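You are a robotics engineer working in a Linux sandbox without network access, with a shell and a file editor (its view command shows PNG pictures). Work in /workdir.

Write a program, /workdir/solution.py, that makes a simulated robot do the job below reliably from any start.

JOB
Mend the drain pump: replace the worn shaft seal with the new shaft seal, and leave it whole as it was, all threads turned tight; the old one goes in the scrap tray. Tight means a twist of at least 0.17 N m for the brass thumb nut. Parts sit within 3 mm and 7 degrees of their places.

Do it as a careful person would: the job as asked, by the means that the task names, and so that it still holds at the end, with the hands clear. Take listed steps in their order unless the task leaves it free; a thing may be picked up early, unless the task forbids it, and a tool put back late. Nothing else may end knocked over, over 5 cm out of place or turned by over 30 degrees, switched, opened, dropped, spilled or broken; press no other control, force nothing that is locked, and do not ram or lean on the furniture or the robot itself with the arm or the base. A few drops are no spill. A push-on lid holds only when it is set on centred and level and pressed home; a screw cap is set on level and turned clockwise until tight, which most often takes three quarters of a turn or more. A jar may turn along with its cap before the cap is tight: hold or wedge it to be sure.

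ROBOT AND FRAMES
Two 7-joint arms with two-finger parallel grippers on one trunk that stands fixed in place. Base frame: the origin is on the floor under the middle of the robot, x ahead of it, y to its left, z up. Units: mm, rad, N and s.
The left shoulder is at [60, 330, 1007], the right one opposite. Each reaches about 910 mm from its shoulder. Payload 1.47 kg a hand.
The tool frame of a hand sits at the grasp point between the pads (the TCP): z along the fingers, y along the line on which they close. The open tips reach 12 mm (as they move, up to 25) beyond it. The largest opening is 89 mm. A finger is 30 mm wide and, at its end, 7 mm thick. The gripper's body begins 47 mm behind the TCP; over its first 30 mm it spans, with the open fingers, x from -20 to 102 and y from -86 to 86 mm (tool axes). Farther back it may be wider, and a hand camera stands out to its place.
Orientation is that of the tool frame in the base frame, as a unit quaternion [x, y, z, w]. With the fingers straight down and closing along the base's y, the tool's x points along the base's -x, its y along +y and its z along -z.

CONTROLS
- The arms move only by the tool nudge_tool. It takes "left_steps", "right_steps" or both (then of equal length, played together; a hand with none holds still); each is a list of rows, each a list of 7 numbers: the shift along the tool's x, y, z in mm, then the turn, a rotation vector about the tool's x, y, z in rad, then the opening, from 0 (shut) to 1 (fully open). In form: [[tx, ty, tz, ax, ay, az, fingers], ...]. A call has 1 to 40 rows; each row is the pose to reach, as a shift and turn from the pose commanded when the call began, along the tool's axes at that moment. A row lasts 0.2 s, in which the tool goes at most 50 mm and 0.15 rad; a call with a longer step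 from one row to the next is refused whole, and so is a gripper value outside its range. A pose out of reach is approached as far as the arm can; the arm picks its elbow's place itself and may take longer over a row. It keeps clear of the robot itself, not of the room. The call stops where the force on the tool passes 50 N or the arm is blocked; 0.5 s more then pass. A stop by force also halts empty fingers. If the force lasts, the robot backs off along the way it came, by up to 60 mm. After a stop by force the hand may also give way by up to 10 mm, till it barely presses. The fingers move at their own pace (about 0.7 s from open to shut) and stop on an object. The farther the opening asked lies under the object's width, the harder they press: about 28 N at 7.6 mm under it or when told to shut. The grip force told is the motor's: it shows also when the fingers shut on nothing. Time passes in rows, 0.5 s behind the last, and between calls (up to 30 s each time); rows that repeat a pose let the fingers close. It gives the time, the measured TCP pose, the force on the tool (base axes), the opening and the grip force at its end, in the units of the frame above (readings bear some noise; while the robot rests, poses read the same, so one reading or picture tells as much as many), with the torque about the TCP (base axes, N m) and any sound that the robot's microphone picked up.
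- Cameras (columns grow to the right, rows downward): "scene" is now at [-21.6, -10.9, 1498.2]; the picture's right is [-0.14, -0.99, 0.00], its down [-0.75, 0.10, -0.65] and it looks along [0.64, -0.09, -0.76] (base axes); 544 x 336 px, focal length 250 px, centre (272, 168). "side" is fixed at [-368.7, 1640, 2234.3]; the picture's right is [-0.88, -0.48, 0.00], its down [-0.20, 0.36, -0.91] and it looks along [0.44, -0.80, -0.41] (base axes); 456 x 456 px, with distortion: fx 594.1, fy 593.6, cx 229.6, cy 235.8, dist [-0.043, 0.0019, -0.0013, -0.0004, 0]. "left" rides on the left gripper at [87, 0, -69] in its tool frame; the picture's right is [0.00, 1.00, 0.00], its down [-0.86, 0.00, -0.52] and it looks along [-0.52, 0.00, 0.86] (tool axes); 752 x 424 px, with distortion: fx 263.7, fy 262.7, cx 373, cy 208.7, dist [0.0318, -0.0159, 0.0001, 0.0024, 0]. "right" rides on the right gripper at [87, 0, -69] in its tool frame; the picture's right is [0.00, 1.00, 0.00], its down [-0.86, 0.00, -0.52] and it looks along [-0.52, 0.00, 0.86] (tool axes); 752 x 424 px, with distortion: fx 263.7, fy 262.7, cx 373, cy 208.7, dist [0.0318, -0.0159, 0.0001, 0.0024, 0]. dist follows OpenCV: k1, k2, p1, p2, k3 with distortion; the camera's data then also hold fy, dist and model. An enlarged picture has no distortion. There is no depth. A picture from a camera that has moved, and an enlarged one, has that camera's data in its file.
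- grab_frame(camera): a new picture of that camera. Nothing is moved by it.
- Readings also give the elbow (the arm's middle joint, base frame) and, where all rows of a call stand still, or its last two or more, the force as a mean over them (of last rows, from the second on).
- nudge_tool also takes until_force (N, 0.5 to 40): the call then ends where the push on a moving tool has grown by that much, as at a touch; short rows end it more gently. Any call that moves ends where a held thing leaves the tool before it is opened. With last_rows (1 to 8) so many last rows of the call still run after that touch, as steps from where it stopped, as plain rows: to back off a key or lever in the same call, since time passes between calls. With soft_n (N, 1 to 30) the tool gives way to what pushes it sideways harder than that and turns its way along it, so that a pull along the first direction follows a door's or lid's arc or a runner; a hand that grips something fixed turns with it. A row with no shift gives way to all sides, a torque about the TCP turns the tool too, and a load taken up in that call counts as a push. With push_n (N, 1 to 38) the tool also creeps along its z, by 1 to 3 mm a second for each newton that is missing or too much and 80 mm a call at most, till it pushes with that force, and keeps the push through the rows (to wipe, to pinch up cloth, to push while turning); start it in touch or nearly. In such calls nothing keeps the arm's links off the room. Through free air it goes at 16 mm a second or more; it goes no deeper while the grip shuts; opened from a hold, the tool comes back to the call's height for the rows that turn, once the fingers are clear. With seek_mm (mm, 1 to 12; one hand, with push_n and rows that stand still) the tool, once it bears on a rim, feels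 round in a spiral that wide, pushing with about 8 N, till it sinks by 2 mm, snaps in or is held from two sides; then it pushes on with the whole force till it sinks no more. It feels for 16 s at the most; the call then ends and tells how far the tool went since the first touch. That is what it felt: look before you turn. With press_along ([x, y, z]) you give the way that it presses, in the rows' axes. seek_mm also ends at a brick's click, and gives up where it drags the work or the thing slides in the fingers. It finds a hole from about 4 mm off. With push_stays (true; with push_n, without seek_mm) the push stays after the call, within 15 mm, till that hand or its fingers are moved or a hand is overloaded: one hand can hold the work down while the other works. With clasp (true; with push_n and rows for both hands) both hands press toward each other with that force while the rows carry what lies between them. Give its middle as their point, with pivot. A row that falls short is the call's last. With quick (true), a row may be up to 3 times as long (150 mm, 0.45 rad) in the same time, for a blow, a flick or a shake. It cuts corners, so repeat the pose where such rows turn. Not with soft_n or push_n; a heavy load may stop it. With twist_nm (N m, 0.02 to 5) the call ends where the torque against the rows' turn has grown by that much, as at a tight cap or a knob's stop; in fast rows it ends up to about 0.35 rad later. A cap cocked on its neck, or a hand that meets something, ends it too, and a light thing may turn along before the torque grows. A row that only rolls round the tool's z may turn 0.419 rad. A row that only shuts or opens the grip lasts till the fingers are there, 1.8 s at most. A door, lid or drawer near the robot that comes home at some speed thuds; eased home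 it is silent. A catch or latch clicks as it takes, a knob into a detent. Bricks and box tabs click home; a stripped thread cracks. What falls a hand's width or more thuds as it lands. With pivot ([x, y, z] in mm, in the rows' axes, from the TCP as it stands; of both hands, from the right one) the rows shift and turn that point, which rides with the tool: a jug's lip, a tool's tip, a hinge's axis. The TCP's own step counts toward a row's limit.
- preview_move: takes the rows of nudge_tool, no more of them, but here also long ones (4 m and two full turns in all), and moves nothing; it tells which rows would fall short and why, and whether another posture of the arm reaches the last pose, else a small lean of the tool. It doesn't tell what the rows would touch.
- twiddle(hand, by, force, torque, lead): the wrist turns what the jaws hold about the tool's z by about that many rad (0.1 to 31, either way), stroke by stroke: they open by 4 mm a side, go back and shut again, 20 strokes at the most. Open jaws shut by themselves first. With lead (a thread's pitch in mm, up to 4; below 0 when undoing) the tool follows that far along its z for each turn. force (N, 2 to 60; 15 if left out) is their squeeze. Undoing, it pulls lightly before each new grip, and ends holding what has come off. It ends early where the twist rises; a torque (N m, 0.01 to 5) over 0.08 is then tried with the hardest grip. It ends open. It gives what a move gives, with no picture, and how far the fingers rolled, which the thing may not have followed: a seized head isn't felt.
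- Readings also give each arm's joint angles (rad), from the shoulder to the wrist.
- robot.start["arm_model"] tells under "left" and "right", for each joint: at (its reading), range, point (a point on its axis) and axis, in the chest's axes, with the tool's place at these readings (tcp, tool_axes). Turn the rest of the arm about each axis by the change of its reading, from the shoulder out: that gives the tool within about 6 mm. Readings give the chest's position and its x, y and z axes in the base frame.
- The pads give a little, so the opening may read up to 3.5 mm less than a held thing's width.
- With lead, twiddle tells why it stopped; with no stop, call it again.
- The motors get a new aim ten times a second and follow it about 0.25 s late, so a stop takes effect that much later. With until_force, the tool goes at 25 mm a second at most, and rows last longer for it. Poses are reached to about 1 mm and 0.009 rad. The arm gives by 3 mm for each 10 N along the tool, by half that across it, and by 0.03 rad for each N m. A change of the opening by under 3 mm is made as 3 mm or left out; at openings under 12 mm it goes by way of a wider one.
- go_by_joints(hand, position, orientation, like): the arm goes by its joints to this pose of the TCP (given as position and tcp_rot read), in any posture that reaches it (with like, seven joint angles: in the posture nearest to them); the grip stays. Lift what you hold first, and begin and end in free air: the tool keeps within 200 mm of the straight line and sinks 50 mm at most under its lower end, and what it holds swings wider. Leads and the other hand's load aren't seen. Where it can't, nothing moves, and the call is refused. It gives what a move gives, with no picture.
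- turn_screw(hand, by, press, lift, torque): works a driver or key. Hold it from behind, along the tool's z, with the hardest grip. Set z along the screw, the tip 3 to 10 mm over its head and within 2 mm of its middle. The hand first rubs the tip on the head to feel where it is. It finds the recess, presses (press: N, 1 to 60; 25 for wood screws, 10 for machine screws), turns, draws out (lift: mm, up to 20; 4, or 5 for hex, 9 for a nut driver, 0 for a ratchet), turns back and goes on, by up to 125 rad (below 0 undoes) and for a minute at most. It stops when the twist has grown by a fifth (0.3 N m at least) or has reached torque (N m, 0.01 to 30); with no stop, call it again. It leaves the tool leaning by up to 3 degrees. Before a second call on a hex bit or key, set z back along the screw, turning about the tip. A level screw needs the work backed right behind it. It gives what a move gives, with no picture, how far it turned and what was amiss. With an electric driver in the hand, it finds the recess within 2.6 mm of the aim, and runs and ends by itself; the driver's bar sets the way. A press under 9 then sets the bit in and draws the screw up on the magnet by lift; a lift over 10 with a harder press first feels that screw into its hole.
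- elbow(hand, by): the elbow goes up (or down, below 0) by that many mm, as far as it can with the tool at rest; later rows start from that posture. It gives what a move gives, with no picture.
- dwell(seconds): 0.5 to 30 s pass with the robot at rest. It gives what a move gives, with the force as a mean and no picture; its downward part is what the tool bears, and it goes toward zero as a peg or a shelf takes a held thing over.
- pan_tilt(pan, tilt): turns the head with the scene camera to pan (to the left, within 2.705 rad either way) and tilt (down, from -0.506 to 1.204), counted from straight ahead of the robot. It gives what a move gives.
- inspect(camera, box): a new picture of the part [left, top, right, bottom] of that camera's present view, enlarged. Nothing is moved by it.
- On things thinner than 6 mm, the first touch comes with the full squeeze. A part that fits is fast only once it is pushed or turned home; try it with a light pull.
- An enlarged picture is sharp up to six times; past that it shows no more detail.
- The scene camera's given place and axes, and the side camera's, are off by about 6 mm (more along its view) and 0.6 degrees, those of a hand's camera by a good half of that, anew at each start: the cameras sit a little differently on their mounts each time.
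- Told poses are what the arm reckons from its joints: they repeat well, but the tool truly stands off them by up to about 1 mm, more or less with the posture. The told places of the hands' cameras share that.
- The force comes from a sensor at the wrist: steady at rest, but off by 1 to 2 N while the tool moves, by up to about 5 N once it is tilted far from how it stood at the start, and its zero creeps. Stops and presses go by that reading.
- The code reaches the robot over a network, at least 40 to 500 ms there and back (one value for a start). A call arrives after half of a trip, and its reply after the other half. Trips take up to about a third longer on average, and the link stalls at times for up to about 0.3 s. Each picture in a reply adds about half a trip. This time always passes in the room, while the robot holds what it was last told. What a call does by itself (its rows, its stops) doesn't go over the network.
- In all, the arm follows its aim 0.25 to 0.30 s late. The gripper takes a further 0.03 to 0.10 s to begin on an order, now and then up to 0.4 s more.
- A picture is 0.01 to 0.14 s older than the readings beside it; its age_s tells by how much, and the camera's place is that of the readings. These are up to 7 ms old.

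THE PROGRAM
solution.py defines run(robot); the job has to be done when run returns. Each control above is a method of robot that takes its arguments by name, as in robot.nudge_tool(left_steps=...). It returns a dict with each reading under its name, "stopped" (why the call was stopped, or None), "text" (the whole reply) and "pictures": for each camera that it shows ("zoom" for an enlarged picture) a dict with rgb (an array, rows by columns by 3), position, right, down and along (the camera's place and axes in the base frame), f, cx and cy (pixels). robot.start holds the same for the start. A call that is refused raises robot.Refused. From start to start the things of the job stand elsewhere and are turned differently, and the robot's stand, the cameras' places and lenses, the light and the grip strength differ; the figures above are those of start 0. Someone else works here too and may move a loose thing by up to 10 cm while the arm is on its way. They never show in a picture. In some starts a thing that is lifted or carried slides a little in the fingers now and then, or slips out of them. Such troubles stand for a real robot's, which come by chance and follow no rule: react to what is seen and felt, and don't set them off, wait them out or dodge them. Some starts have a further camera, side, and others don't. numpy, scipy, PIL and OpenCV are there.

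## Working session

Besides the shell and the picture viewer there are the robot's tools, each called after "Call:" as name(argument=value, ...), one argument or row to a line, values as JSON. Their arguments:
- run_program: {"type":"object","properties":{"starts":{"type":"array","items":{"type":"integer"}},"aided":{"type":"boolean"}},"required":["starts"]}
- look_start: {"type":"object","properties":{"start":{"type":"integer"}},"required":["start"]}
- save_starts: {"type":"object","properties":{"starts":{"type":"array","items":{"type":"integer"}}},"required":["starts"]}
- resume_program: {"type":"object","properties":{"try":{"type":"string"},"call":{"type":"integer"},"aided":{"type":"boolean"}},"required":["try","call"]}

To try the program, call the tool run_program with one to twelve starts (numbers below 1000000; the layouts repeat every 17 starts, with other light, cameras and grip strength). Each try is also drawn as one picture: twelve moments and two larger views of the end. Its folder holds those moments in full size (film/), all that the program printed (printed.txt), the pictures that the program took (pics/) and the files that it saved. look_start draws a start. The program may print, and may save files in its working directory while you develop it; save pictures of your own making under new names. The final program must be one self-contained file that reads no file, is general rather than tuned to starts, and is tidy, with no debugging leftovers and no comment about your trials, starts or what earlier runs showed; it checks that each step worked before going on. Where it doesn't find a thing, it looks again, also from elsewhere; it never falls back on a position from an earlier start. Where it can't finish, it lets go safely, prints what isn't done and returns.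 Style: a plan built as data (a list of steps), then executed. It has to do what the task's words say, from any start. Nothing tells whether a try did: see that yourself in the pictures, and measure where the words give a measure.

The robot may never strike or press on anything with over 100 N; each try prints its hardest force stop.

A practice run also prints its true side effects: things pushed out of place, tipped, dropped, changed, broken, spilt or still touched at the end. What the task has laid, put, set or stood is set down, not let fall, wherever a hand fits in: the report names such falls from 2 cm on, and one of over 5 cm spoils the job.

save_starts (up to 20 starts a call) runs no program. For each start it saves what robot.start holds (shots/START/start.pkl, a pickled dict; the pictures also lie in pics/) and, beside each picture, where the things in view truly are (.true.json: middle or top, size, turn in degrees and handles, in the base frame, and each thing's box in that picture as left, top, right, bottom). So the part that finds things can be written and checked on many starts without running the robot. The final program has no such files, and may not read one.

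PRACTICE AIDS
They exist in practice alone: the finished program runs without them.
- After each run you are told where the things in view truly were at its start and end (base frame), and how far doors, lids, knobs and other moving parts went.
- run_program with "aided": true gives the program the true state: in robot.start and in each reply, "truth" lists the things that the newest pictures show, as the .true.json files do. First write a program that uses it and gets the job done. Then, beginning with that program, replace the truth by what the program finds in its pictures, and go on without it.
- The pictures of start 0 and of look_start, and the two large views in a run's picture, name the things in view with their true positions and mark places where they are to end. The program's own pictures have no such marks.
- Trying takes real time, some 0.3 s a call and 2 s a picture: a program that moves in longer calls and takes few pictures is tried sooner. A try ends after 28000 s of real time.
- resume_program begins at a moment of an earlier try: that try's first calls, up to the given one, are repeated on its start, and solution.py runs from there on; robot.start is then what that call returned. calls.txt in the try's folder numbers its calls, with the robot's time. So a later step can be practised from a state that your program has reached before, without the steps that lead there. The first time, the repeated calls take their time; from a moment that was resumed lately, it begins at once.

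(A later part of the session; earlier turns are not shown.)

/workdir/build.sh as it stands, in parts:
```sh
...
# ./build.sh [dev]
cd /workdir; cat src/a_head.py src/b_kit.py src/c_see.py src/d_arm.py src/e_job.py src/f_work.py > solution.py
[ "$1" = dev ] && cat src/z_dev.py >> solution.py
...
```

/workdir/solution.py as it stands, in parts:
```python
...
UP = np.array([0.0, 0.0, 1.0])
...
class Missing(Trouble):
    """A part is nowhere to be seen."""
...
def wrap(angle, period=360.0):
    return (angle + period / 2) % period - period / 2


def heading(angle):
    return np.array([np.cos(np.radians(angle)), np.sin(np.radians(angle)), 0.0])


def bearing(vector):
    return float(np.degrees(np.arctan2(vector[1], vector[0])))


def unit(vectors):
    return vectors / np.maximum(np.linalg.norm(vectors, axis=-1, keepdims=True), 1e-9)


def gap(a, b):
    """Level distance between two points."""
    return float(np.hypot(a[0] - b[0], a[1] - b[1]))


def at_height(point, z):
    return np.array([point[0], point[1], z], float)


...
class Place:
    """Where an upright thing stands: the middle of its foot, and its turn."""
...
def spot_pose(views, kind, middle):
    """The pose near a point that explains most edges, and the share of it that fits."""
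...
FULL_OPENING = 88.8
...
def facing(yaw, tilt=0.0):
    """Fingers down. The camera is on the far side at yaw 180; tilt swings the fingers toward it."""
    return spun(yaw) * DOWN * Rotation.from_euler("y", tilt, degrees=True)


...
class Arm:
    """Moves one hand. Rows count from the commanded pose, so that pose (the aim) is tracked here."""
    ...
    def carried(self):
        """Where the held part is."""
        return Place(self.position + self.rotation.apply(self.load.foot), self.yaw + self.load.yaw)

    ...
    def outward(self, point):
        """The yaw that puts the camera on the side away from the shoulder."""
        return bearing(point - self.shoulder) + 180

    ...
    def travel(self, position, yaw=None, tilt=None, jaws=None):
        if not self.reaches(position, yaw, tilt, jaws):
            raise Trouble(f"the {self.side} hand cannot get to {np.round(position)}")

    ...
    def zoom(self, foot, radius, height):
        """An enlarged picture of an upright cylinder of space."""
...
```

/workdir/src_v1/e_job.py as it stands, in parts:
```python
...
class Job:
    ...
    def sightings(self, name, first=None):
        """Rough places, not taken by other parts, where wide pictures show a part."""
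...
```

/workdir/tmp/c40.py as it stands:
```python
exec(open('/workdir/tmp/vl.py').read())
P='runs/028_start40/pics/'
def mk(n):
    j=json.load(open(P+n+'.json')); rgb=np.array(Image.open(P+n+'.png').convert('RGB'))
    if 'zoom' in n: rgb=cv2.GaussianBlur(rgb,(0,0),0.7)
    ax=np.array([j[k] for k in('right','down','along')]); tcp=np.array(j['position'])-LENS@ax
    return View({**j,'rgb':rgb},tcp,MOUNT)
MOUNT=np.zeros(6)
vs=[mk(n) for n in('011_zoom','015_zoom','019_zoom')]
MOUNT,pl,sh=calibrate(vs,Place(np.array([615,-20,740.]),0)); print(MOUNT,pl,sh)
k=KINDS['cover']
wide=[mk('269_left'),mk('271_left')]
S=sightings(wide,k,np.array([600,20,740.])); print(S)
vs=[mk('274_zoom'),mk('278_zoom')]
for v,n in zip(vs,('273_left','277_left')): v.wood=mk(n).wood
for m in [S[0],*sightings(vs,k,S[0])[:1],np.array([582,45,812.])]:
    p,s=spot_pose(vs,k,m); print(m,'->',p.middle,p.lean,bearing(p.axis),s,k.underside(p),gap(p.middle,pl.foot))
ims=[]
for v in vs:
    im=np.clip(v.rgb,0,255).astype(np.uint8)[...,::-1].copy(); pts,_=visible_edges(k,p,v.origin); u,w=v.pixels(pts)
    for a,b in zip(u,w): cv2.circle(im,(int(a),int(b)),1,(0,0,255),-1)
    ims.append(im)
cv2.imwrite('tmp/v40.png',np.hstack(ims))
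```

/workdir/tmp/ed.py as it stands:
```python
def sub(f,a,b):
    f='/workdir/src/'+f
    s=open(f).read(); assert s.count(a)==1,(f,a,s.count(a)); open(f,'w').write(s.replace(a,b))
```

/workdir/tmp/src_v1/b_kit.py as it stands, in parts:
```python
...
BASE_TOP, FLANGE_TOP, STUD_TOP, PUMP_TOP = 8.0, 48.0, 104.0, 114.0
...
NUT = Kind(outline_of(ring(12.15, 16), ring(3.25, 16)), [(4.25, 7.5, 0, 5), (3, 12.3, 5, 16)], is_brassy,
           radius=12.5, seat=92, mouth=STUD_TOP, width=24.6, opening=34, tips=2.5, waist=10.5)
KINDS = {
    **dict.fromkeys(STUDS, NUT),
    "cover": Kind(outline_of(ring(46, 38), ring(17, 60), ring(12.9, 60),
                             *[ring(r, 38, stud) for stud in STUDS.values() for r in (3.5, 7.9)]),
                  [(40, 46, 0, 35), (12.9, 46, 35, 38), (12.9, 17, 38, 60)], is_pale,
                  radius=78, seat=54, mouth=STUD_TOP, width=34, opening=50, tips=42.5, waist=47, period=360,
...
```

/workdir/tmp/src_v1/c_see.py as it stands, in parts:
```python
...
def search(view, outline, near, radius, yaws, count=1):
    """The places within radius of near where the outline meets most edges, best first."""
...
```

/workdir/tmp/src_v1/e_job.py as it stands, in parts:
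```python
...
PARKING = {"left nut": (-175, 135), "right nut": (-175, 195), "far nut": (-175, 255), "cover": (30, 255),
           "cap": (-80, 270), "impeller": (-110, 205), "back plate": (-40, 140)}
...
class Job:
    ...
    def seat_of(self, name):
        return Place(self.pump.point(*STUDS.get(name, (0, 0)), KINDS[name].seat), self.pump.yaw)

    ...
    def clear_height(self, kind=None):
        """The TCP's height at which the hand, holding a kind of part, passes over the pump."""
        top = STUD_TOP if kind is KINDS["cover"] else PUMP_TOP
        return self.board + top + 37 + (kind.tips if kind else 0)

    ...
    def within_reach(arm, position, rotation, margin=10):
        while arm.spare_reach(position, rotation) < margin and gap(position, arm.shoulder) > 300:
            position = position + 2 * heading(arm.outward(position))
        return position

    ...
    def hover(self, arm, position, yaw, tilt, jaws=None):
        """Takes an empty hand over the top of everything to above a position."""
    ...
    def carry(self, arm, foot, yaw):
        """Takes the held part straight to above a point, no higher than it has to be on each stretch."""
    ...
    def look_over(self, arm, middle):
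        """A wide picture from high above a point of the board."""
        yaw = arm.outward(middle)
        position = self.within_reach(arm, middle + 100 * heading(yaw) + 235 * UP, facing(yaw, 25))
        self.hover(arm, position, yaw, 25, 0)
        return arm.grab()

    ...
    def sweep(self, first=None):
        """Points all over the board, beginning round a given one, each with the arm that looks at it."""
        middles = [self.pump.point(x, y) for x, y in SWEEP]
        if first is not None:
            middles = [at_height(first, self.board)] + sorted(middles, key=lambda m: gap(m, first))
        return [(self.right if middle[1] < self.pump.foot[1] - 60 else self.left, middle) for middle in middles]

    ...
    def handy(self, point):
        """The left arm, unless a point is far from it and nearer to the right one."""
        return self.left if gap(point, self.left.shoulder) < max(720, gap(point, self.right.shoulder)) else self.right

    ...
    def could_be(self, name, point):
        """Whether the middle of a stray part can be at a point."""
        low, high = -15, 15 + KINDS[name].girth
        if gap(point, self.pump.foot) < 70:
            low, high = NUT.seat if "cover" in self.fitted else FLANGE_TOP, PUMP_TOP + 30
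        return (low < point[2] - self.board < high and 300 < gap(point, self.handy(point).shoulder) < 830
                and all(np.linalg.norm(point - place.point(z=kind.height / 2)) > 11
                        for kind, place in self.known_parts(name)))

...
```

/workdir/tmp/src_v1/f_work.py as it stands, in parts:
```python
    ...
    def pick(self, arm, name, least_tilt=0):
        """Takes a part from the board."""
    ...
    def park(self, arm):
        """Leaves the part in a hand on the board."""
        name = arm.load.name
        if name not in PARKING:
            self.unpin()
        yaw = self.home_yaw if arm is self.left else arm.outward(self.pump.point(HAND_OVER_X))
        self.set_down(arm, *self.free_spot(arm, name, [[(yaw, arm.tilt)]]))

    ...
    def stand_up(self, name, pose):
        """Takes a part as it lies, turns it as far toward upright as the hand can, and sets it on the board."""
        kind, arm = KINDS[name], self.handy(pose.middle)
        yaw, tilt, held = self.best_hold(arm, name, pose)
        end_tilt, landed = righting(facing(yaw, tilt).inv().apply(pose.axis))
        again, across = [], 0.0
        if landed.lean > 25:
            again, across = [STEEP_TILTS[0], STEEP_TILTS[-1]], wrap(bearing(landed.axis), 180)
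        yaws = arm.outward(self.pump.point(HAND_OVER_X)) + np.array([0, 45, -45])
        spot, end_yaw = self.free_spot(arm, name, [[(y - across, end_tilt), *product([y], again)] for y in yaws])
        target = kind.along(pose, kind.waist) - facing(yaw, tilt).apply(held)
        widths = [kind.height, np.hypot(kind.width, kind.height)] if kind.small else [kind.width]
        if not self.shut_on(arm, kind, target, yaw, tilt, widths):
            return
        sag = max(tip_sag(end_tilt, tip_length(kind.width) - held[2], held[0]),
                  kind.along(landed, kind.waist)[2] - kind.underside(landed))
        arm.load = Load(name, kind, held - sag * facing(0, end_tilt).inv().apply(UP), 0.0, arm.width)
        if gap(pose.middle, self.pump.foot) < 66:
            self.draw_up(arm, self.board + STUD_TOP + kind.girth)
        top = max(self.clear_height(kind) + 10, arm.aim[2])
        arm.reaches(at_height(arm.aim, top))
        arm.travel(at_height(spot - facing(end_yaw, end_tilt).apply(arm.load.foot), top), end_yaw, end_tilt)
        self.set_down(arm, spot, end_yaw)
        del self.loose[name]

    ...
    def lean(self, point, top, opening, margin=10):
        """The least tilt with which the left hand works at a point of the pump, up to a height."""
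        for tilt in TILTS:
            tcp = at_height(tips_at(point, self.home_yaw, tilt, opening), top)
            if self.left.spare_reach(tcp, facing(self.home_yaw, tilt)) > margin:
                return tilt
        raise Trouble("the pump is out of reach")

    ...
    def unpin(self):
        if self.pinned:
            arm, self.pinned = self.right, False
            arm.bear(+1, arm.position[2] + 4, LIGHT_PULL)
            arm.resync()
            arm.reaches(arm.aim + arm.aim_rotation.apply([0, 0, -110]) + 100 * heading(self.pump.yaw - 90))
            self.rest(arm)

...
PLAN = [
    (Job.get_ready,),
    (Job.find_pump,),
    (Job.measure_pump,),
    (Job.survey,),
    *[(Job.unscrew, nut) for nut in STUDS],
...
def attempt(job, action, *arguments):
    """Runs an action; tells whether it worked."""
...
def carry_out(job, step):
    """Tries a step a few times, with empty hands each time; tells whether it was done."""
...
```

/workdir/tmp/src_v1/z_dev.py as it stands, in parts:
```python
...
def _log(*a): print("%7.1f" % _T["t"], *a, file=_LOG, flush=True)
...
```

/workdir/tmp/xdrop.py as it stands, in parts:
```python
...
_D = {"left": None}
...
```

```bash
cd /workdir; for f in runs/027_start*/log.txt; do grep -B2 -A60 "TROUBLE.*slipped" $f | python3 -c "
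import sys,re
L=sys.stdin.read().splitlines()
for i,l in enumerate(L):
    if 'TROUBLE' in l and 'slipped' in l:
        name=re.search(r'the (.*?) slipped',l)[1]
        print('$f'[5:16],name,[re.search(r' p (\[.*?\])',x)[1] for x in L[i-2:i] if ' p [' in x], next((x.split('=')[-1] for x in L[i:] if '< examine' in x and 'Pose' in x),None))
"; done; python3 - <<'EOF'
exec(open('/workdir/tmp/c40.py').read().split("k=KINDS")[0])
k=KINDS['cover']; ims=[]
for n,w in (('269_left',0),('271_left',0),('274_zoom','273_left'),('278_zoom','277_left')):
    v=mk(n)
    if w: v.wood=mk(w).wood
    m=k.colour(*np.moveaxis(cv2.GaussianBlur(v.rgb,(0,0),2)/v.wood,2,0))
    im=v.rgb.astype(np.uint8)[:420,:,::-1].copy(); im[m[:420]]=(255,0,255); ims.append(im)
    if w: print(v.wood,[(v.rgb[y,x]/v.wood).round(2) for x,y in (((330,160),(370,240),(330,215),(270,90)) if n=='274_zoom' else ((330,160),(390,120),(420,160),(460,40)))])
cv2.imwrite('tmp/v40.png',np.vstack([np.hstack(ims[:2]),np.hstack(ims[2:])]))
EOF
```

```text
027_start13 cover ['[746.9 363.9 826.2]', '[736.2 280.8 825.1]'] None
027_start15 cap ['[716.5  79.9 882.5]', '[680.1 198.6 881.3]']  Pose([779.63 240.88 749.3 ],lean 90 to -159)
027_start15 cap ['[677.4 199.6 881.4]', '[682.3 181.5 881.7]']  Pose([736.6  205.6  747.09],lean 179 to -132)
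027_start16 cap ['[590.6 327.2 776.4]', '[584.4 351.  776.5]']  Pose([585.85 350.86 745.81],lean 2 to -53)
027_start17 worn seal ['[520.6 -21.8 783.8]', '[520.8 -21.7 790. ]'] None
027_start18 impeller ['[714.7 128.9 845.9]', '[715.2 122.7 860.6]'] None
027_start18 worn seal ['[717.  129.1 886.1]', '[635.6  58.  885.7]'] None
027_start23 impeller ['[506.  184.  774.2]', '[543.2 117.6 779.1]']  Pose([537.36 117.58 749.54],lean 0 to -18)
[ 1.46 -3.55 -2.3  -0.5  -0.15 -0.11] Place(foot=array([613.11, -19.19, 740.  ]), yaw=np.float64(0.004541484021093281)) 0.5020094513893127
[180. 144. 103.] [array([1.01, 1.17, 1.49], dtype=float32), array([0.39, 0.44, 0.47], dtype=float32), array([0.66, 0.7 , 0.79], dtype=float32), array([0.54, 0.67, 0.99], dtype=float32)]
[178. 141. 102.] [array([0.78, 0.91, 1.13], dtype=float32), array([0.83, 0.97, 1.2 ], dtype=float32), array([0.92, 1.08, 1.35], dtype=float32), array([0.54, 0.67, 0.99], dtype=float32)]
```

View /workdir/tmp/v40.png

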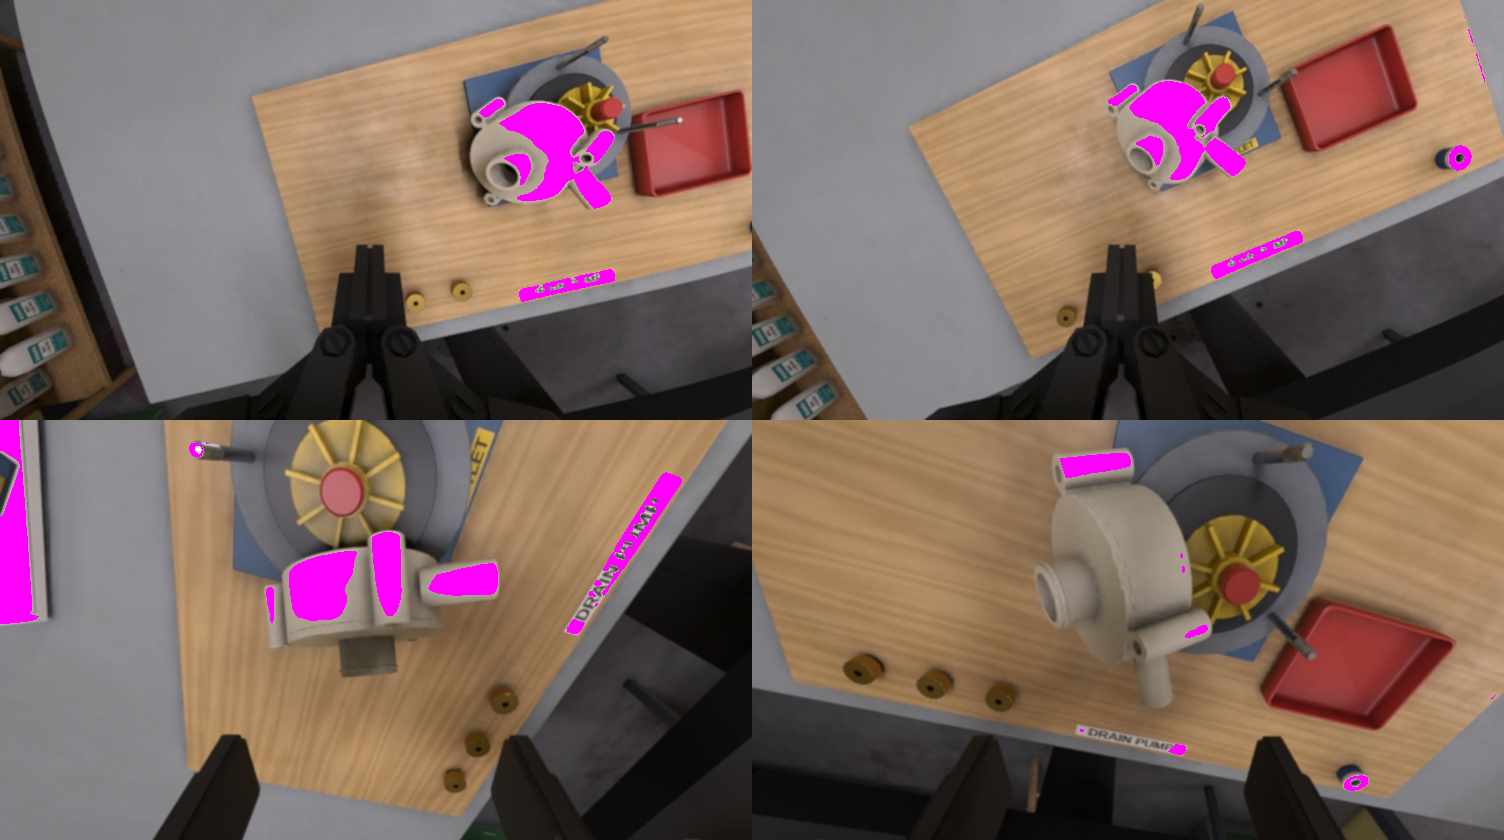

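```bash
cd /workdir/tmp && cat > p47.py <<'EOF'
from ed import sub
sub('b_kit.py',"[(40, 46, 0, 35), (12.9, 46, 35, 38), (12.9, 17, 38, 60)]","[(12.9, 46, 0, 38), (12.9, 17, 38, 60)]")
sub('e_job.py',"""        low, high = -15, 15 + KINDS[name].girth
        if gap(point, self.pump.foot) < 70:
            low, high = NUT.seat if "cover" in self.fitted else FLANGE_TOP, PUMP_TOP + 30
""","""        girth, off = KINDS[name].girth, gap(point, self.pump.foot)
        low = -15 if off > 70 else NUT.seat if "cover" in self.fitted else FLANGE_TOP - 5
        high = 15 + girth if off > 60 + girth else PUMP_TOP + 30
""")
sub('f_work.py',"if gap(pose.middle, self.pump.foot) < 66:","if gap(pose.middle, self.pump.foot) < 56 + kind.girth:")
EOF
python3 p47.py
cat > xd2.py <<'EOF'

TN = {"cover": "pump cover", "cap": "impeller cap", "impeller": "impeller", "back plate": "back plate", "worn seal": "worn shaft seal", "new seal": "new shaft seal"}
_call2 = Arm.call
def _tcall(self, control, **k):
    r = _call2(self, control, **k)
    if control == "grab_frame":
        for t in r.get("truth", []):
            if "centre" in t: _D.setdefault("truth", {})[t["name"]] = t
    return r
Arm.call = _tcall
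def _pack(v): return ({**v.picture, "rgb": np.asarray(v.picture["rgb"], np.uint8)}, v.tcp, v.origin, v.axes, v.wood)
_seek = Job.seek
def _true_seek(self, name):
    if name not in TN or not _D.get("on"): return _seek(self, name)
    self.unpin(); _D["truth"] = {}; kind = KINDS[name]
    for arm, middle in self.sweep(self.last_seen.get(name)):
        aside = 55 * heading(arm.outward(middle) + 90)
        wide = [self.look_over(arm, middle + side * aside) for side in (-1, 1)]
        t = _D["truth"].get(TN[name])
        if t and gap(t["centre"], middle) < 220: break
    else: raise Missing("no truth")
    c = np.array(t["centre"], float)
    if c[2] < 700: raise Missing("on the floor")
    pts = [p for p in sightings(wide, kind, c) if np.linalg.norm(p - c) < 15 + 0.7 * kind.girth]
    point = pts[0] if pts else c + np.random.uniform(-8, 8, 3)
    arm, views = self.handy(point), []
    for yaw in arm.outward(point) + np.array([-45, 45]):
        position = at_height(point + 30 * heading(yaw), max(self.clear_height(), point[2] + 85))
        self.hover(arm, self.within_reach(arm, position, facing(yaw)), yaw, 0, FULL_OPENING)
        views.append(arm.zoom(point - kind.radius * UP, kind.radius + 22, 2 * kind.radius))
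    pose, share = spot_pose(views, kind, c)
    _D["k"] = _D.get("k", 0) + 1
    _log("TRUESEEK", _D["k"], name, "rel", c - self.pump.foot, "tilt", t.get("tilt"), "sighted", point - c if pts else None, "fit", pose.middle - c, "lean %.0f to %.0f share %.2f" % (pose.lean, bearing(pose.axis), share))
    pickle.dump(dict(name=name, truth=t, middle=middle, point=point, sighted=bool(pts), wide=[_pack(v) for v in wide], close=[_pack(v) for v in views], pump=(self.pump.foot, self.pump.yaw), tray=(self.tray.foot, self.tray.yaw),
                     fitted=sorted(self.fitted), loose={k: (p.foot, p.yaw) for k, p in self.loose.items()}, pose=(pose.middle, pose.axis), share=share), open("seek%02d.pkl" % _D["k"], "wb"))
    self.last_seen[name] = pose.middle
    return pose
Job.seek = _true_seek
ATTEMPTS = 2
def run(robot):
    job = Job(robot); _D["job"] = job; arm = job.left
    rnd = random.Random(int(sum(robot.start["left_position"]) * 10) + 1)
    for s in PLAN[:7]:
        if not carry_out(job, s): return
    _D["on"] = True
    def dropped(job, name):
        kind = KINDS[name]; seat = job.seat_of(name)
        tilt = job.lean(seat.foot, job.clear_height(kind), kind.width)
        job.pick(arm, name, tilt)
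        yaw = job.home_yaw + (wrap(job.pump.yaw - arm.load.yaw - job.home_yaw, kind.period) if kind.period else 0)
        foot = arm.carried.foot; to = seat.foot + unit(at_height(foot - seat.foot, 0)) * rnd.uniform(0, 75 + kind.girth)
        job.carry(arm, seat.foot, yaw)
        away = job.pump.point(*PARKING.get(name, (-135, -60)))
        _D["left"] = rnd.uniform(1, 70 + kind.girth)
        try: arm.travel(at_height(arm.aim + away - seat.foot, arm.aim[2])); _D["left"] = None; job.park(arm)
        except Trouble as e: _log("DROPPED", e)
        _D["left"] = None
    for name, count in (("cover", 3), ("cap", 1), ("impeller", 3), ("back plate", 3), ("worn seal", 1)):
        if not carry_out(job, (Job.take_off, name)): return
        job.unpin()
        for k in range(count):
            ok = carry_out(job, (dropped, name)) and carry_out(job, (Job.find, name))
            print(name, k, ok, _T["t"])
            if not ok:
                t = _D["truth"].get(TN[name])
                if t and gap(t["centre"], job.pump.foot) < 130: return
                if t: job.loose[name] = Place(at_height(np.array(t["centre"]), job.board))
                break
        else:
            attempt(job, Job.pick, arm, name) and attempt(job, Job.park, arm)
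EOF
cd /workdir; ./build.sh dev && cat tmp/xdrop.py tmp/xd2.py >> solution.py; python3 -m py_compile solution.py
```

```text
1713 solution.py
```

Call:
run_program(
  starts=[3,4,5,8,10,11,14,16],
  aided=true,
)

```text
start 3: the program crashed; ended at 730 s after 438 calls; force stops 0; side effects: none; picture: runs/029_start3/film.png
truly, at the start (base frame, mm): new shaft seal middle [471.0, 67.0, 748.0], turned 169.0 degrees; back plate middle [615.0, 180.0, 798.0], turned -90.0 degrees; pump cover middle [611.0, 180.0, 824.0], turned -90.0 degrees; brass thumb nut middle [670.0, 180.0, 840.0], turned -90.0 degrees; brass thumb nut middle [592.0, 230.0, 840.0], turned -90.0 degrees; brass thumb nut middle [592.0, 130.0, 840.0], turned -90.0 degrees; scrap tray top [597.0, -23.0, 744.0], turned 10.0 degrees; scrap tray middle [597.0, -23.0, 752.0], turned 10.0 degrees; pump motor middle [615.0, 180.0, 792.0], turned -90.0 degrees; pump kit board middle [570.0, 180.0, 735.0], turned -90.0 degrees
truly, at the end (base frame, mm): new shaft seal middle [471.0, 67.0, 748.0], turned 169.0 degrees; back plate middle [615.0, 180.0, 798.0], turned -90.0 degrees; impeller middle [615.0, 180.0, 818.0], turned -89.0 degrees; pump cover middle [645.0, 418.0, 770.0], turned -158.0 degrees; impeller cap middle [615.0, 180.0, 835.0], turned -90.0 degrees; brass thumb nut middle [441.0, 434.0, 748.0], turned -143.0 degrees; brass thumb nut middle [442.0, 315.0, 748.0], turned -152.0 degrees; brass thumb nut middle [441.0, 374.0, 748.0], turned -142.0 degrees; scrap tray top [597.0, -23.0, 744.0], turned 10.0 degrees; pump motor middle [615.0, 180.0, 792.0], turned -90.0 degrees; pump kit board middle [570.0, 180.0, 735.0], turned -90.0 degrees; leaflet middle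 [887.0, 188.0, 863.0], turned -86.0 degrees
cover 0 True 526.5
cover 1 True 631.8
cover 2 True 729.1
Traceback (most recent call last):
  File "solution.py", line 1804, in run
    attempt(job, Job.pick, arm, name) and attempt(job, Job.park, arm)
    ~~~~~~~^^^^^^^^^^^^^^^^^^^^^^^^^^
  File "solution.py", line 1703, in attempt
    _log("STEP", describe((action, *arguments)), "call", _T["n"])
                 ~~~~~~~~^^^^^^^^^^^^^^^^^^^^^^
  File "solution.py", line 1624, in describe
    return " ".join([step[0].__name__.replace("_", " "), *step[1:]])
           ~~~~~~~~^^^^^^^^^^^^^^^^^^^^^^^^^^^^^^^^^^^^^^^^^^^^^^^^^
TypeError: sequence item 1: expected str instance, Arm found

start 4: the program crashed; ended at 647 s after 355 calls; force stops 2, the hardest at 63 N; side effects: none; picture: runs/029_start4/film.png
truly, at the start (base frame, mm): new shaft seal middle [456.0, -100.0, 748.0], turned -143.0 degrees; back plate middle [615.0, 130.0, 798.0], turned -90.0 degrees; pump cover middle [611.0, 130.0, 824.0], turned -90.0 degrees; brass thumb nut middle [670.0, 130.0, 840.0], turned -90.0 degrees; brass thumb nut middle [592.0, 180.0, 840.0], turned -90.0 degrees; brass thumb nut middle [592.0, 80.0, 840.0], turned -90.0 degrees; scrap tray top [591.0, -61.0, 744.0], turned 125.0 degrees; scrap tray middle [591.0, -61.0, 752.0], turned 125.0 degrees; pump motor middle [615.0, 130.0, 792.0], turned -90.0 degrees; pump kit board middle [570.0, 130.0, 735.0], turned -90.0 degrees
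truly, at the end (base frame, mm): new shaft seal middle [456.0, -100.0, 748.0], turned -143.0 degrees; back plate middle [615.0, 130.0, 798.0], turned -90.0 degrees; impeller middle [615.0, 130.0, 818.0], turned -90.0 degrees; pump cover middle [626.0, 352.0, 773.0], turned 72.0 degrees; impeller cap middle [594.0, 265.0, 746.0], turned -90.0 degrees; brass thumb nut middle [441.0, 385.0, 748.0], turned -128.0 degrees; brass thumb nut middle [441.0, 264.0, 748.0], turned -132.0 degrees; brass thumb nut middle [442.0, 326.0, 748.0], turned -120.0 degrees; scrap tray top [591.0, -61.0, 744.0], turned 125.0 degrees; pump motor middle [615.0, 130.0, 792.0], turned -90.0 degrees; pump kit board middle [570.0, 130.0, 735.0], turned -90.0 degrees; leaflet middle [886.0, 177.0, 863.0], turned -86.0 degrees; scrap tray middle [591.0, -61.0, 752.0], turned 125.0 degrees
find cover: the cover lies where the fingers cannot get at it
find cover: the cover lies where the fingers cannot get at it
cover 0 False 504.8
take off cap: the left hand was stopped on its way: stopped in row 2 (left hand): the force on the tool passed its limit at 63 N (the readings are from after the stop); the commanded pose is now the measured one
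make safe: the left hand was stopped on its way: stopped in row 2 (left hand): the force on the tool passed its limit at 56 N (the readings are from after the stop); the commanded pose is now the measured one
make safe: the left hand cannot get to [548. 380. 776.]
cap 0 True 646.3
Traceback (most recent call last):
  File "solution.py", line 1804, in run
    attempt(job, Job.pick, arm, name) and attempt(job, Job.park, arm)
    ~~~~~~~^^^^^^^^^^^^^^^^^^^^^^^^^^
  File "solution.py", line 1703, in attempt
    _log("STEP", describe((action, *arguments)), "call", _T["n"])
                 ~~~~~~~~^^^^^^^^^^^^^^^^^^^^^^
  File "solution.py", line 1624, in describe
    return " ".join([step[0].__name__.replace("_", " "), *step[1:]])
           ~~~~~~~~^^^^^^^^^^^^^^^^^^^^^^^^^^^^^^^^^^^^^^^^^^^^^^^^^
TypeError: sequence item 1: expected str instance, Arm found

start 5: the program crashed; ended at 1315 s after 837 calls; force stops 0; side effects: pump cap on the floor; picture: runs/029_start5/film.png
truly, at the start (base frame, mm): new shaft seal middle [475.0, -71.0, 748.0], turned -133.0 degrees; back plate middle [665.0, 130.0, 798.0], turned -90.0 degrees; pump cover middle [661.0, 130.0, 824.0], turned -90.0 degrees; brass thumb nut middle [720.0, 130.0, 840.0], turned -90.0 degrees; brass thumb nut middle [642.0, 180.0, 840.0], turned -90.0 degrees; brass thumb nut middle [642.0, 80.0, 840.0], turned -90.0 degrees; scrap tray top [646.0, -65.0, 744.0], turned -74.0 degrees; pump kit board middle [620.0, 130.0, 735.0], turned -90.0 degrees; pump motor middle [665.0, 130.0, 792.0], turned -90.0 degrees; scrap tray middle [646.0, -65.0, 752.0], turned -74.0 degrees
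truly, at the end (base frame, mm): new shaft seal middle [475.0, -71.0, 748.0], turned -133.0 degrees; back plate middle [666.0, 130.0, 798.0], turned -90.0 degrees; impeller middle [585.0, 290.0, 750.0], turned 58.0 degrees; pump cover middle [704.0, 368.0, 775.0], turned 140.0 degrees; brass thumb nut middle [492.0, 386.0, 748.0], turned -126.0 degrees; brass thumb nut middle [492.0, 266.0, 748.0], turned -138.0 degrees; brass thumb nut middle [492.0, 326.0, 748.0], turned -124.0 degrees; scrap tray top [646.0, -65.0, 744.0], turned -74.0 degrees; pump kit board middle [620.0, 130.0, 735.0], turned -90.0 degrees; pump motor middle [665.0, 130.0, 792.0], turned -90.0 degrees; scrap tray middle [646.0, -65.0, 752.0], turned -74.0 degrees; leaflet middle [915.0, 75.0, 863.0], turned -87.0 degrees
find cover: the cover lies where the fingers cannot get at it
find cover: the cover lies where the fingers cannot get at it
cover 0 False 495.1
find cap: no truth
find cap: no truth
cap 0 False 721.8
find impeller: the impeller cannot be stood on the board
impeller 0 True 1193.4
impeller 1 True 1278.3
impeller 2 True 1314.8
Traceback (most recent call last):
  File "solution.py", line 1804, in run
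    attempt(job, Job.pick, arm, name) and attempt(job, Job.park, arm)
    ~~~~~~~^^^^^^^^^^^^^^^^^^^^^^^^^^
  File "solution.py", line 1703, in attempt
    _log("STEP", describe((action, *arguments)), "call", _T["n"])
                 ~~~~~~~~^^^^^^^^^^^^^^^^^^^^^^
  File "solution.py", line 1624, in describe
    return " ".join([step[0].__name__.replace("_", " "), *step[1:]])
           ~~~~~~~~^^^^^^^^^^^^^^^^^^^^^^^^^^^^^^^^^^^^^^^^^^^^^^^^^
TypeError: sequence item 1: expected str instance, Arm found

start 8: the program crashed; ended at 720 s after 477 calls; force stops 0; side effects: none; picture: runs/029_start8/film.png
truly, at the start (base frame, mm): new shaft seal middle [557.0, -3.0, 748.0], turned 0.0 degrees; back plate middle [665.0, 130.0, 798.0], turned -90.0 degrees; pump cover middle [661.0, 130.0, 824.0], turned -90.0 degrees; brass thumb nut middle [720.0, 130.0, 840.0], turned -90.0 degrees; brass thumb nut middle [642.0, 180.0, 840.0], turned -90.0 degrees; brass thumb nut middle [642.0, 80.0, 840.0], turned -90.0 degrees; scrap tray top [605.0, -106.0, 744.0], turned -166.0 degrees; scrap tray middle [605.0, -106.0, 752.0], turned -166.0 degrees; pump kit board middle [620.0, 130.0, 735.0], turned -90.0 degrees; pump motor middle [665.0, 130.0, 792.0], turned -90.0 degrees
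truly, at the end (base frame, mm): new shaft seal middle [557.0, -3.0, 748.0], turned 0.0 degrees; back plate middle [665.0, 129.0, 798.0], turned -90.0 degrees; impeller middle [665.0, 129.0, 818.0], turned -90.0 degrees; pump cover middle [691.0, 364.0, 770.0], turned -98.0 degrees; impeller cap middle [665.0, 129.0, 835.0], turned -90.0 degrees; brass thumb nut middle [492.0, 384.0, 748.0], turned -134.0 degrees; brass thumb nut middle [491.0, 265.0, 748.0], turned -143.0 degrees; brass thumb nut middle [492.0, 324.0, 748.0], turned -135.0 degrees; scrap tray top [605.0, -106.0, 744.0], turned -166.0 degrees; pump motor middle [665.0, 129.0, 792.0], turned -90.0 degrees; pump kit board middle [620.0, 130.0, 735.0], turned -90.0 degrees; leaflet middle [936.0, 118.0, 863.0], turned -84.0 degrees; scrap tray middle [605.0, -106.0, 752.0], turned -166.0 degrees
cover 0 True 499.1
cover 1 True 588.8
find cover: the cover slipped out of the fingers
cover 2 True 719.6
Traceback (most recent call last):
  File "solution.py", line 1804, in run
    attempt(job, Job.pick, arm, name) and attempt(job, Job.park, arm)
    ~~~~~~~^^^^^^^^^^^^^^^^^^^^^^^^^^
  File "solution.py", line 1703, in attempt
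    _log("STEP", describe((action, *arguments)), "call", _T["n"])
                 ~~~~~~~~^^^^^^^^^^^^^^^^^^^^^^
  File "solution.py", line 1624, in describe
    return " ".join([step[0].__name__.replace("_", " "), *step[1:]])
           ~~~~~~~~^^^^^^^^^^^^^^^^^^^^^^^^^^^^^^^^^^^^^^^^^^^^^^^^^
TypeError: sequence item 1: expected str instance, Arm found

start 10: the program crashed; ended at 702 s after 364 calls; force stops 0; side effects: none; picture: runs/029_start10/film.png
truly, at the start (base frame, mm): new shaft seal middle [538.0, 88.0, 748.0], turned 118.0 degrees; back plate middle [665.0, 130.0, 798.0], turned -90.0 degrees; pump cover middle [661.0, 130.0, 824.0], turned -90.0 degrees; brass thumb nut middle [720.0, 130.0, 840.0], turned -90.0 degrees; brass thumb nut middle [642.0, 180.0, 840.0], turned -90.0 degrees; brass thumb nut middle [642.0, 80.0, 840.0], turned -90.0 degrees; scrap tray top [509.0, -137.0, 744.0], turned -65.0 degrees; scrap tray middle [509.0, -137.0, 752.0], turned -65.0 degrees; pump kit board middle [620.0, 130.0, 735.0], turned -90.0 degrees; pump motor middle [665.0, 130.0, 792.0], turned -90.0 degrees
truly, at the end (base frame, mm): new shaft seal middle [538.0, 88.0, 748.0], turned 118.0 degrees; back plate middle [665.0, 130.0, 798.0], turned -90.0 degrees; impeller middle [665.0, 130.0, 818.0], turned -90.0 degrees; pump cover middle [517.0, 200.0, 772.0], turned 123.0 degrees; impeller cap middle [580.0, 403.0, 746.0], turned -22.0 degrees; brass thumb nut middle [489.0, 386.0, 748.0], turned -135.0 degrees; brass thumb nut middle [490.0, 266.0, 748.0], turned -157.0 degrees; brass thumb nut middle [492.0, 325.0, 748.0], turned -138.0 degrees; scrap tray top [509.0, -137.0, 744.0], turned -65.0 degrees;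 pump kit board middle [620.0, 130.0, 735.0], turned -90.0 degrees; pump motor middle [665.0, 130.0, 792.0], turned -90.0 degrees; scrap tray middle [509.0, -137.0, 752.0], turned -65.0 degrees
find cover: the cover lies where the fingers cannot get at it
find cover: the cover lies where the fingers cannot get at it
cover 0 False 530.2
cap 0 True 700.7
Traceback (most recent call last):
  File "solution.py", line 1804, in run
    attempt(job, Job.pick, arm, name) and attempt(job, Job.park, arm)
    ~~~~~~~^^^^^^^^^^^^^^^^^^^^^^^^^^
  File "solution.py", line 1703, in attempt
    _log("STEP", describe((action, *arguments)), "call", _T["n"])
                 ~~~~~~~~^^^^^^^^^^^^^^^^^^^^^^
  File "solution.py", line 1624, in describe
    return " ".join([step[0].__name__.replace("_", " "), *step[1:]])
           ~~~~~~~~^^^^^^^^^^^^^^^^^^^^^^^^^^^^^^^^^^^^^^^^^^^^^^^^^
TypeError: sequence item 1: expected str instance, Arm found

start 11: the program crashed; ended at 762 s after 453 calls; force stops 0; side effects: none; picture: runs/029_start11/film.png
truly, at the start (base frame, mm): new shaft seal middle [606.0, 23.0, 748.0], turned 91.0 degrees; back plate middle [665.0, 180.0, 798.0], turned -90.0 degrees; pump cover middle [661.0, 180.0, 824.0], turned -90.0 degrees; brass thumb nut middle [720.0, 180.0, 840.0], turned -90.0 degrees; brass thumb nut middle [642.0, 230.0, 840.0], turned -90.0 degrees; brass thumb nut middle [642.0, 130.0, 840.0], turned -90.0 degrees; scrap tray top [710.0, -65.0, 744.0], turned -90.0 degrees; scrap tray middle [710.0, -65.0, 752.0], turned -90.0 degrees; pump kit board middle [620.0, 180.0, 735.0], turned -90.0 degrees; pump motor middle [665.0, 180.0, 792.0], turned -90.0 degrees
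truly, at the end (base frame, mm): new shaft seal middle [606.0, 23.0, 748.0], turned 91.0 degrees; back plate middle [665.0, 180.0, 798.0], turned -90.0 degrees; impeller middle [665.0, 180.0, 818.0], turned -90.0 degrees; pump cover middle [698.0, 411.0, 770.0], turned 30.0 degrees; impeller cap middle [665.0, 180.0, 835.0], turned -90.0 degrees; brass thumb nut middle [492.0, 436.0, 748.0], turned -140.0 degrees; brass thumb nut middle [492.0, 315.0, 748.0], turned -152.0 degrees; brass thumb nut middle [492.0, 375.0, 748.0], turned -141.0 degrees; scrap tray top [710.0, -65.0, 744.0], turned -90.0 degrees; pump motor middle [665.0, 180.0, 792.0], turned -90.0 degrees; pump kit board middle [620.0, 180.0, 735.0], turned -90.0 degrees; leaflet middle [940.0, 153.0, 863.0], turned -89.0 degrees
cover 0 True 540.5
cover 1 True 652.6
cover 2 True 761.6
Traceback (most recent call last):
  File "solution.py", line 1804, in run
    attempt(job, Job.pick, arm, name) and attempt(job, Job.park, arm)
    ~~~~~~~^^^^^^^^^^^^^^^^^^^^^^^^^^
  File "solution.py", line 1703, in attempt
    _log("STEP", describe((action, *arguments)), "call", _T["n"])
                 ~~~~~~~~^^^^^^^^^^^^^^^^^^^^^^
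  File "solution.py", line 1624, in describe
    return " ".join([step[0].__name__.replace("_", " "), *step[1:]])
           ~~~~~~~~^^^^^^^^^^^^^^^^^^^^^^^^^^^^^^^^^^^^^^^^^^^^^^^^^
TypeError: sequence item 1: expected str instance, Arm found

start 14: the program crashed; ended at 877 s after 458 calls; force stops 0; side effects: none; picture: runs/029_start14/film.png
truly, at the start (base frame, mm): new shaft seal middle [487.0, 159.0, 748.0], turned -143.0 degrees; back plate middle [615.0, 180.0, 798.0], turned -90.0 degrees; pump cover middle [611.0, 180.0, 824.0], turned -90.0 degrees; brass thumb nut middle [670.0, 180.0, 840.0], turned -90.0 degrees; brass thumb nut middle [592.0, 230.0, 840.0], turned -90.0 degrees; brass thumb nut middle [592.0, 130.0, 840.0], turned -90.0 degrees; scrap tray top [499.0, -89.0, 744.0], turned 27.0 degrees; scrap tray middle [499.0, -89.0, 752.0], turned 27.0 degrees
truly, at the end (base frame, mm): new shaft seal middle [487.0, 159.0, 748.0], turned -143.0 degrees; back plate middle [615.0, 179.0, 798.0], turned -90.0 degrees; impeller middle [615.0, 179.0, 818.0], turned -90.0 degrees; pump cover middle [642.0, 413.0, 770.0], turned -92.0 degrees; impeller cap middle [615.0, 179.0, 835.0], turned -90.0 degrees; brass thumb nut middle [442.0, 435.0, 748.0], turned -145.0 degrees; brass thumb nut middle [442.0, 315.0, 748.0], turned -149.0 degrees; brass thumb nut middle [442.0, 375.0, 748.0], turned -142.0 degrees; scrap tray top [499.0, -89.0, 744.0], turned 27.0 degrees; pump motor middle [615.0, 179.0, 792.0], turned -90.0 degrees; pump kit board middle [570.0, 180.0, 735.0], turned -90.0 degrees; leaflet middle [893.0, 189.0, 863.0], turned -81.0 degrees; scrap tray middle [499.0, -89.0, 752.0], turned 27.0 degrees
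cover 0 True 614.7
cover 1 True 740.3
cover 2 True 875.7
Traceback (most recent call last):
  File "solution.py", line 1804, in run
    attempt(job, Job.pick, arm, name) and attempt(job, Job.park, arm)
    ~~~~~~~^^^^^^^^^^^^^^^^^^^^^^^^^^
  File "solution.py", line 1703, in attempt
    _log("STEP", describe((action, *arguments)), "call", _T["n"])
                 ~~~~~~~~^^^^^^^^^^^^^^^^^^^^^^
  File "solution.py", line 1624, in describe
    return " ".join([step[0].__name__.replace("_", " "), *step[1:]])
           ~~~~~~~~^^^^^^^^^^^^^^^^^^^^^^^^^^^^^^^^^^^^^^^^^^^^^^^^^
TypeError: sequence item 1: expected str instance, Arm found

start 16: the program crashed; ended at 860 s after 558 calls; force stops 0; side effects: none; picture: runs/029_start16/film.png
truly, at the start (base frame, mm): new shaft seal middle [497.0, -136.0, 748.0], turned -12.0 degrees; back plate middle [665.0, 80.0, 798.0], turned -90.0 degrees; pump cover middle [661.0, 80.0, 824.0], turned -90.0 degrees; brass thumb nut middle [720.0, 80.0, 840.0], turned -90.0 degrees; brass thumb nut middle [642.0, 130.0, 840.0], turned -90.0 degrees; brass thumb nut middle [642.0, 30.0, 840.0], turned -90.0 degrees; scrap tray top [636.0, -118.0, 744.0], turned -145.0 degrees; scrap tray middle [636.0, -118.0, 752.0], turned -145.0 degrees; pump kit board middle [620.0, 80.0, 735.0], turned -90.0 degrees; pump motor middle [665.0, 80.0, 792.0], turned -90.0 degrees
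truly, at the end (base frame, mm): new shaft seal middle [497.0, -136.0, 748.0], turned -12.0 degrees; back plate middle [665.0, 80.0, 798.0], turned -90.0 degrees; impeller middle [665.0, 80.0, 818.0], turned -90.0 degrees; pump cover middle [825.0, 250.0, 762.0], turned -96.0 degrees; impeller cap middle [585.0, 349.0, 746.0], turned -132.0 degrees; brass thumb nut middle [490.0, 335.0, 748.0], turned -119.0 degrees; brass thumb nut middle [491.0, 214.0, 748.0], turned -128.0 degrees; brass thumb nut middle [491.0, 274.0, 748.0], turned -117.0 degrees; scrap tray top [636.0, -118.0, 744.0], turned -145.0 degrees; pump kit board middle [620.0, 80.0, 735.0], turned -90.0 degrees; pump motor middle [665.0, 80.0, 792.0], turned -90.0 degrees; scrap tray middle [636.0, -118.0, 752.0], turned -145.0 degrees
cover 0 True 520.6
cover 1 True 619.6
dropped cover: the cover slipped out of the fingers
find cover: the cover lies where the fingers cannot get at it
find cover: the cover lies where the fingers cannot get at it
cover 2 False 717.3
cap 0 True 859.8
Traceback (most recent call last):
  File "solution.py", line 1804, in run
    attempt(job, Job.pick, arm, name) and attempt(job, Job.park, arm)
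    ~~~~~~~^^^^^^^^^^^^^^^^^^^^^^^^^^
  File "solution.py", line 1703, in attempt
    _log("STEP", describe((action, *arguments)), "call", _T["n"])
                 ~~~~~~~~^^^^^^^^^^^^^^^^^^^^^^
  File "solution.py", line 1624, in describe
    return " ".join([step[0].__name__.replace("_", " "), *step[1:]])
           ~~~~~~~~^^^^^^^^^^^^^^^^^^^^^^^^^^^^^^^^^^^^^^^^^^^^^^^^^
TypeError: sequence item 1: expected str instance, Arm found
```

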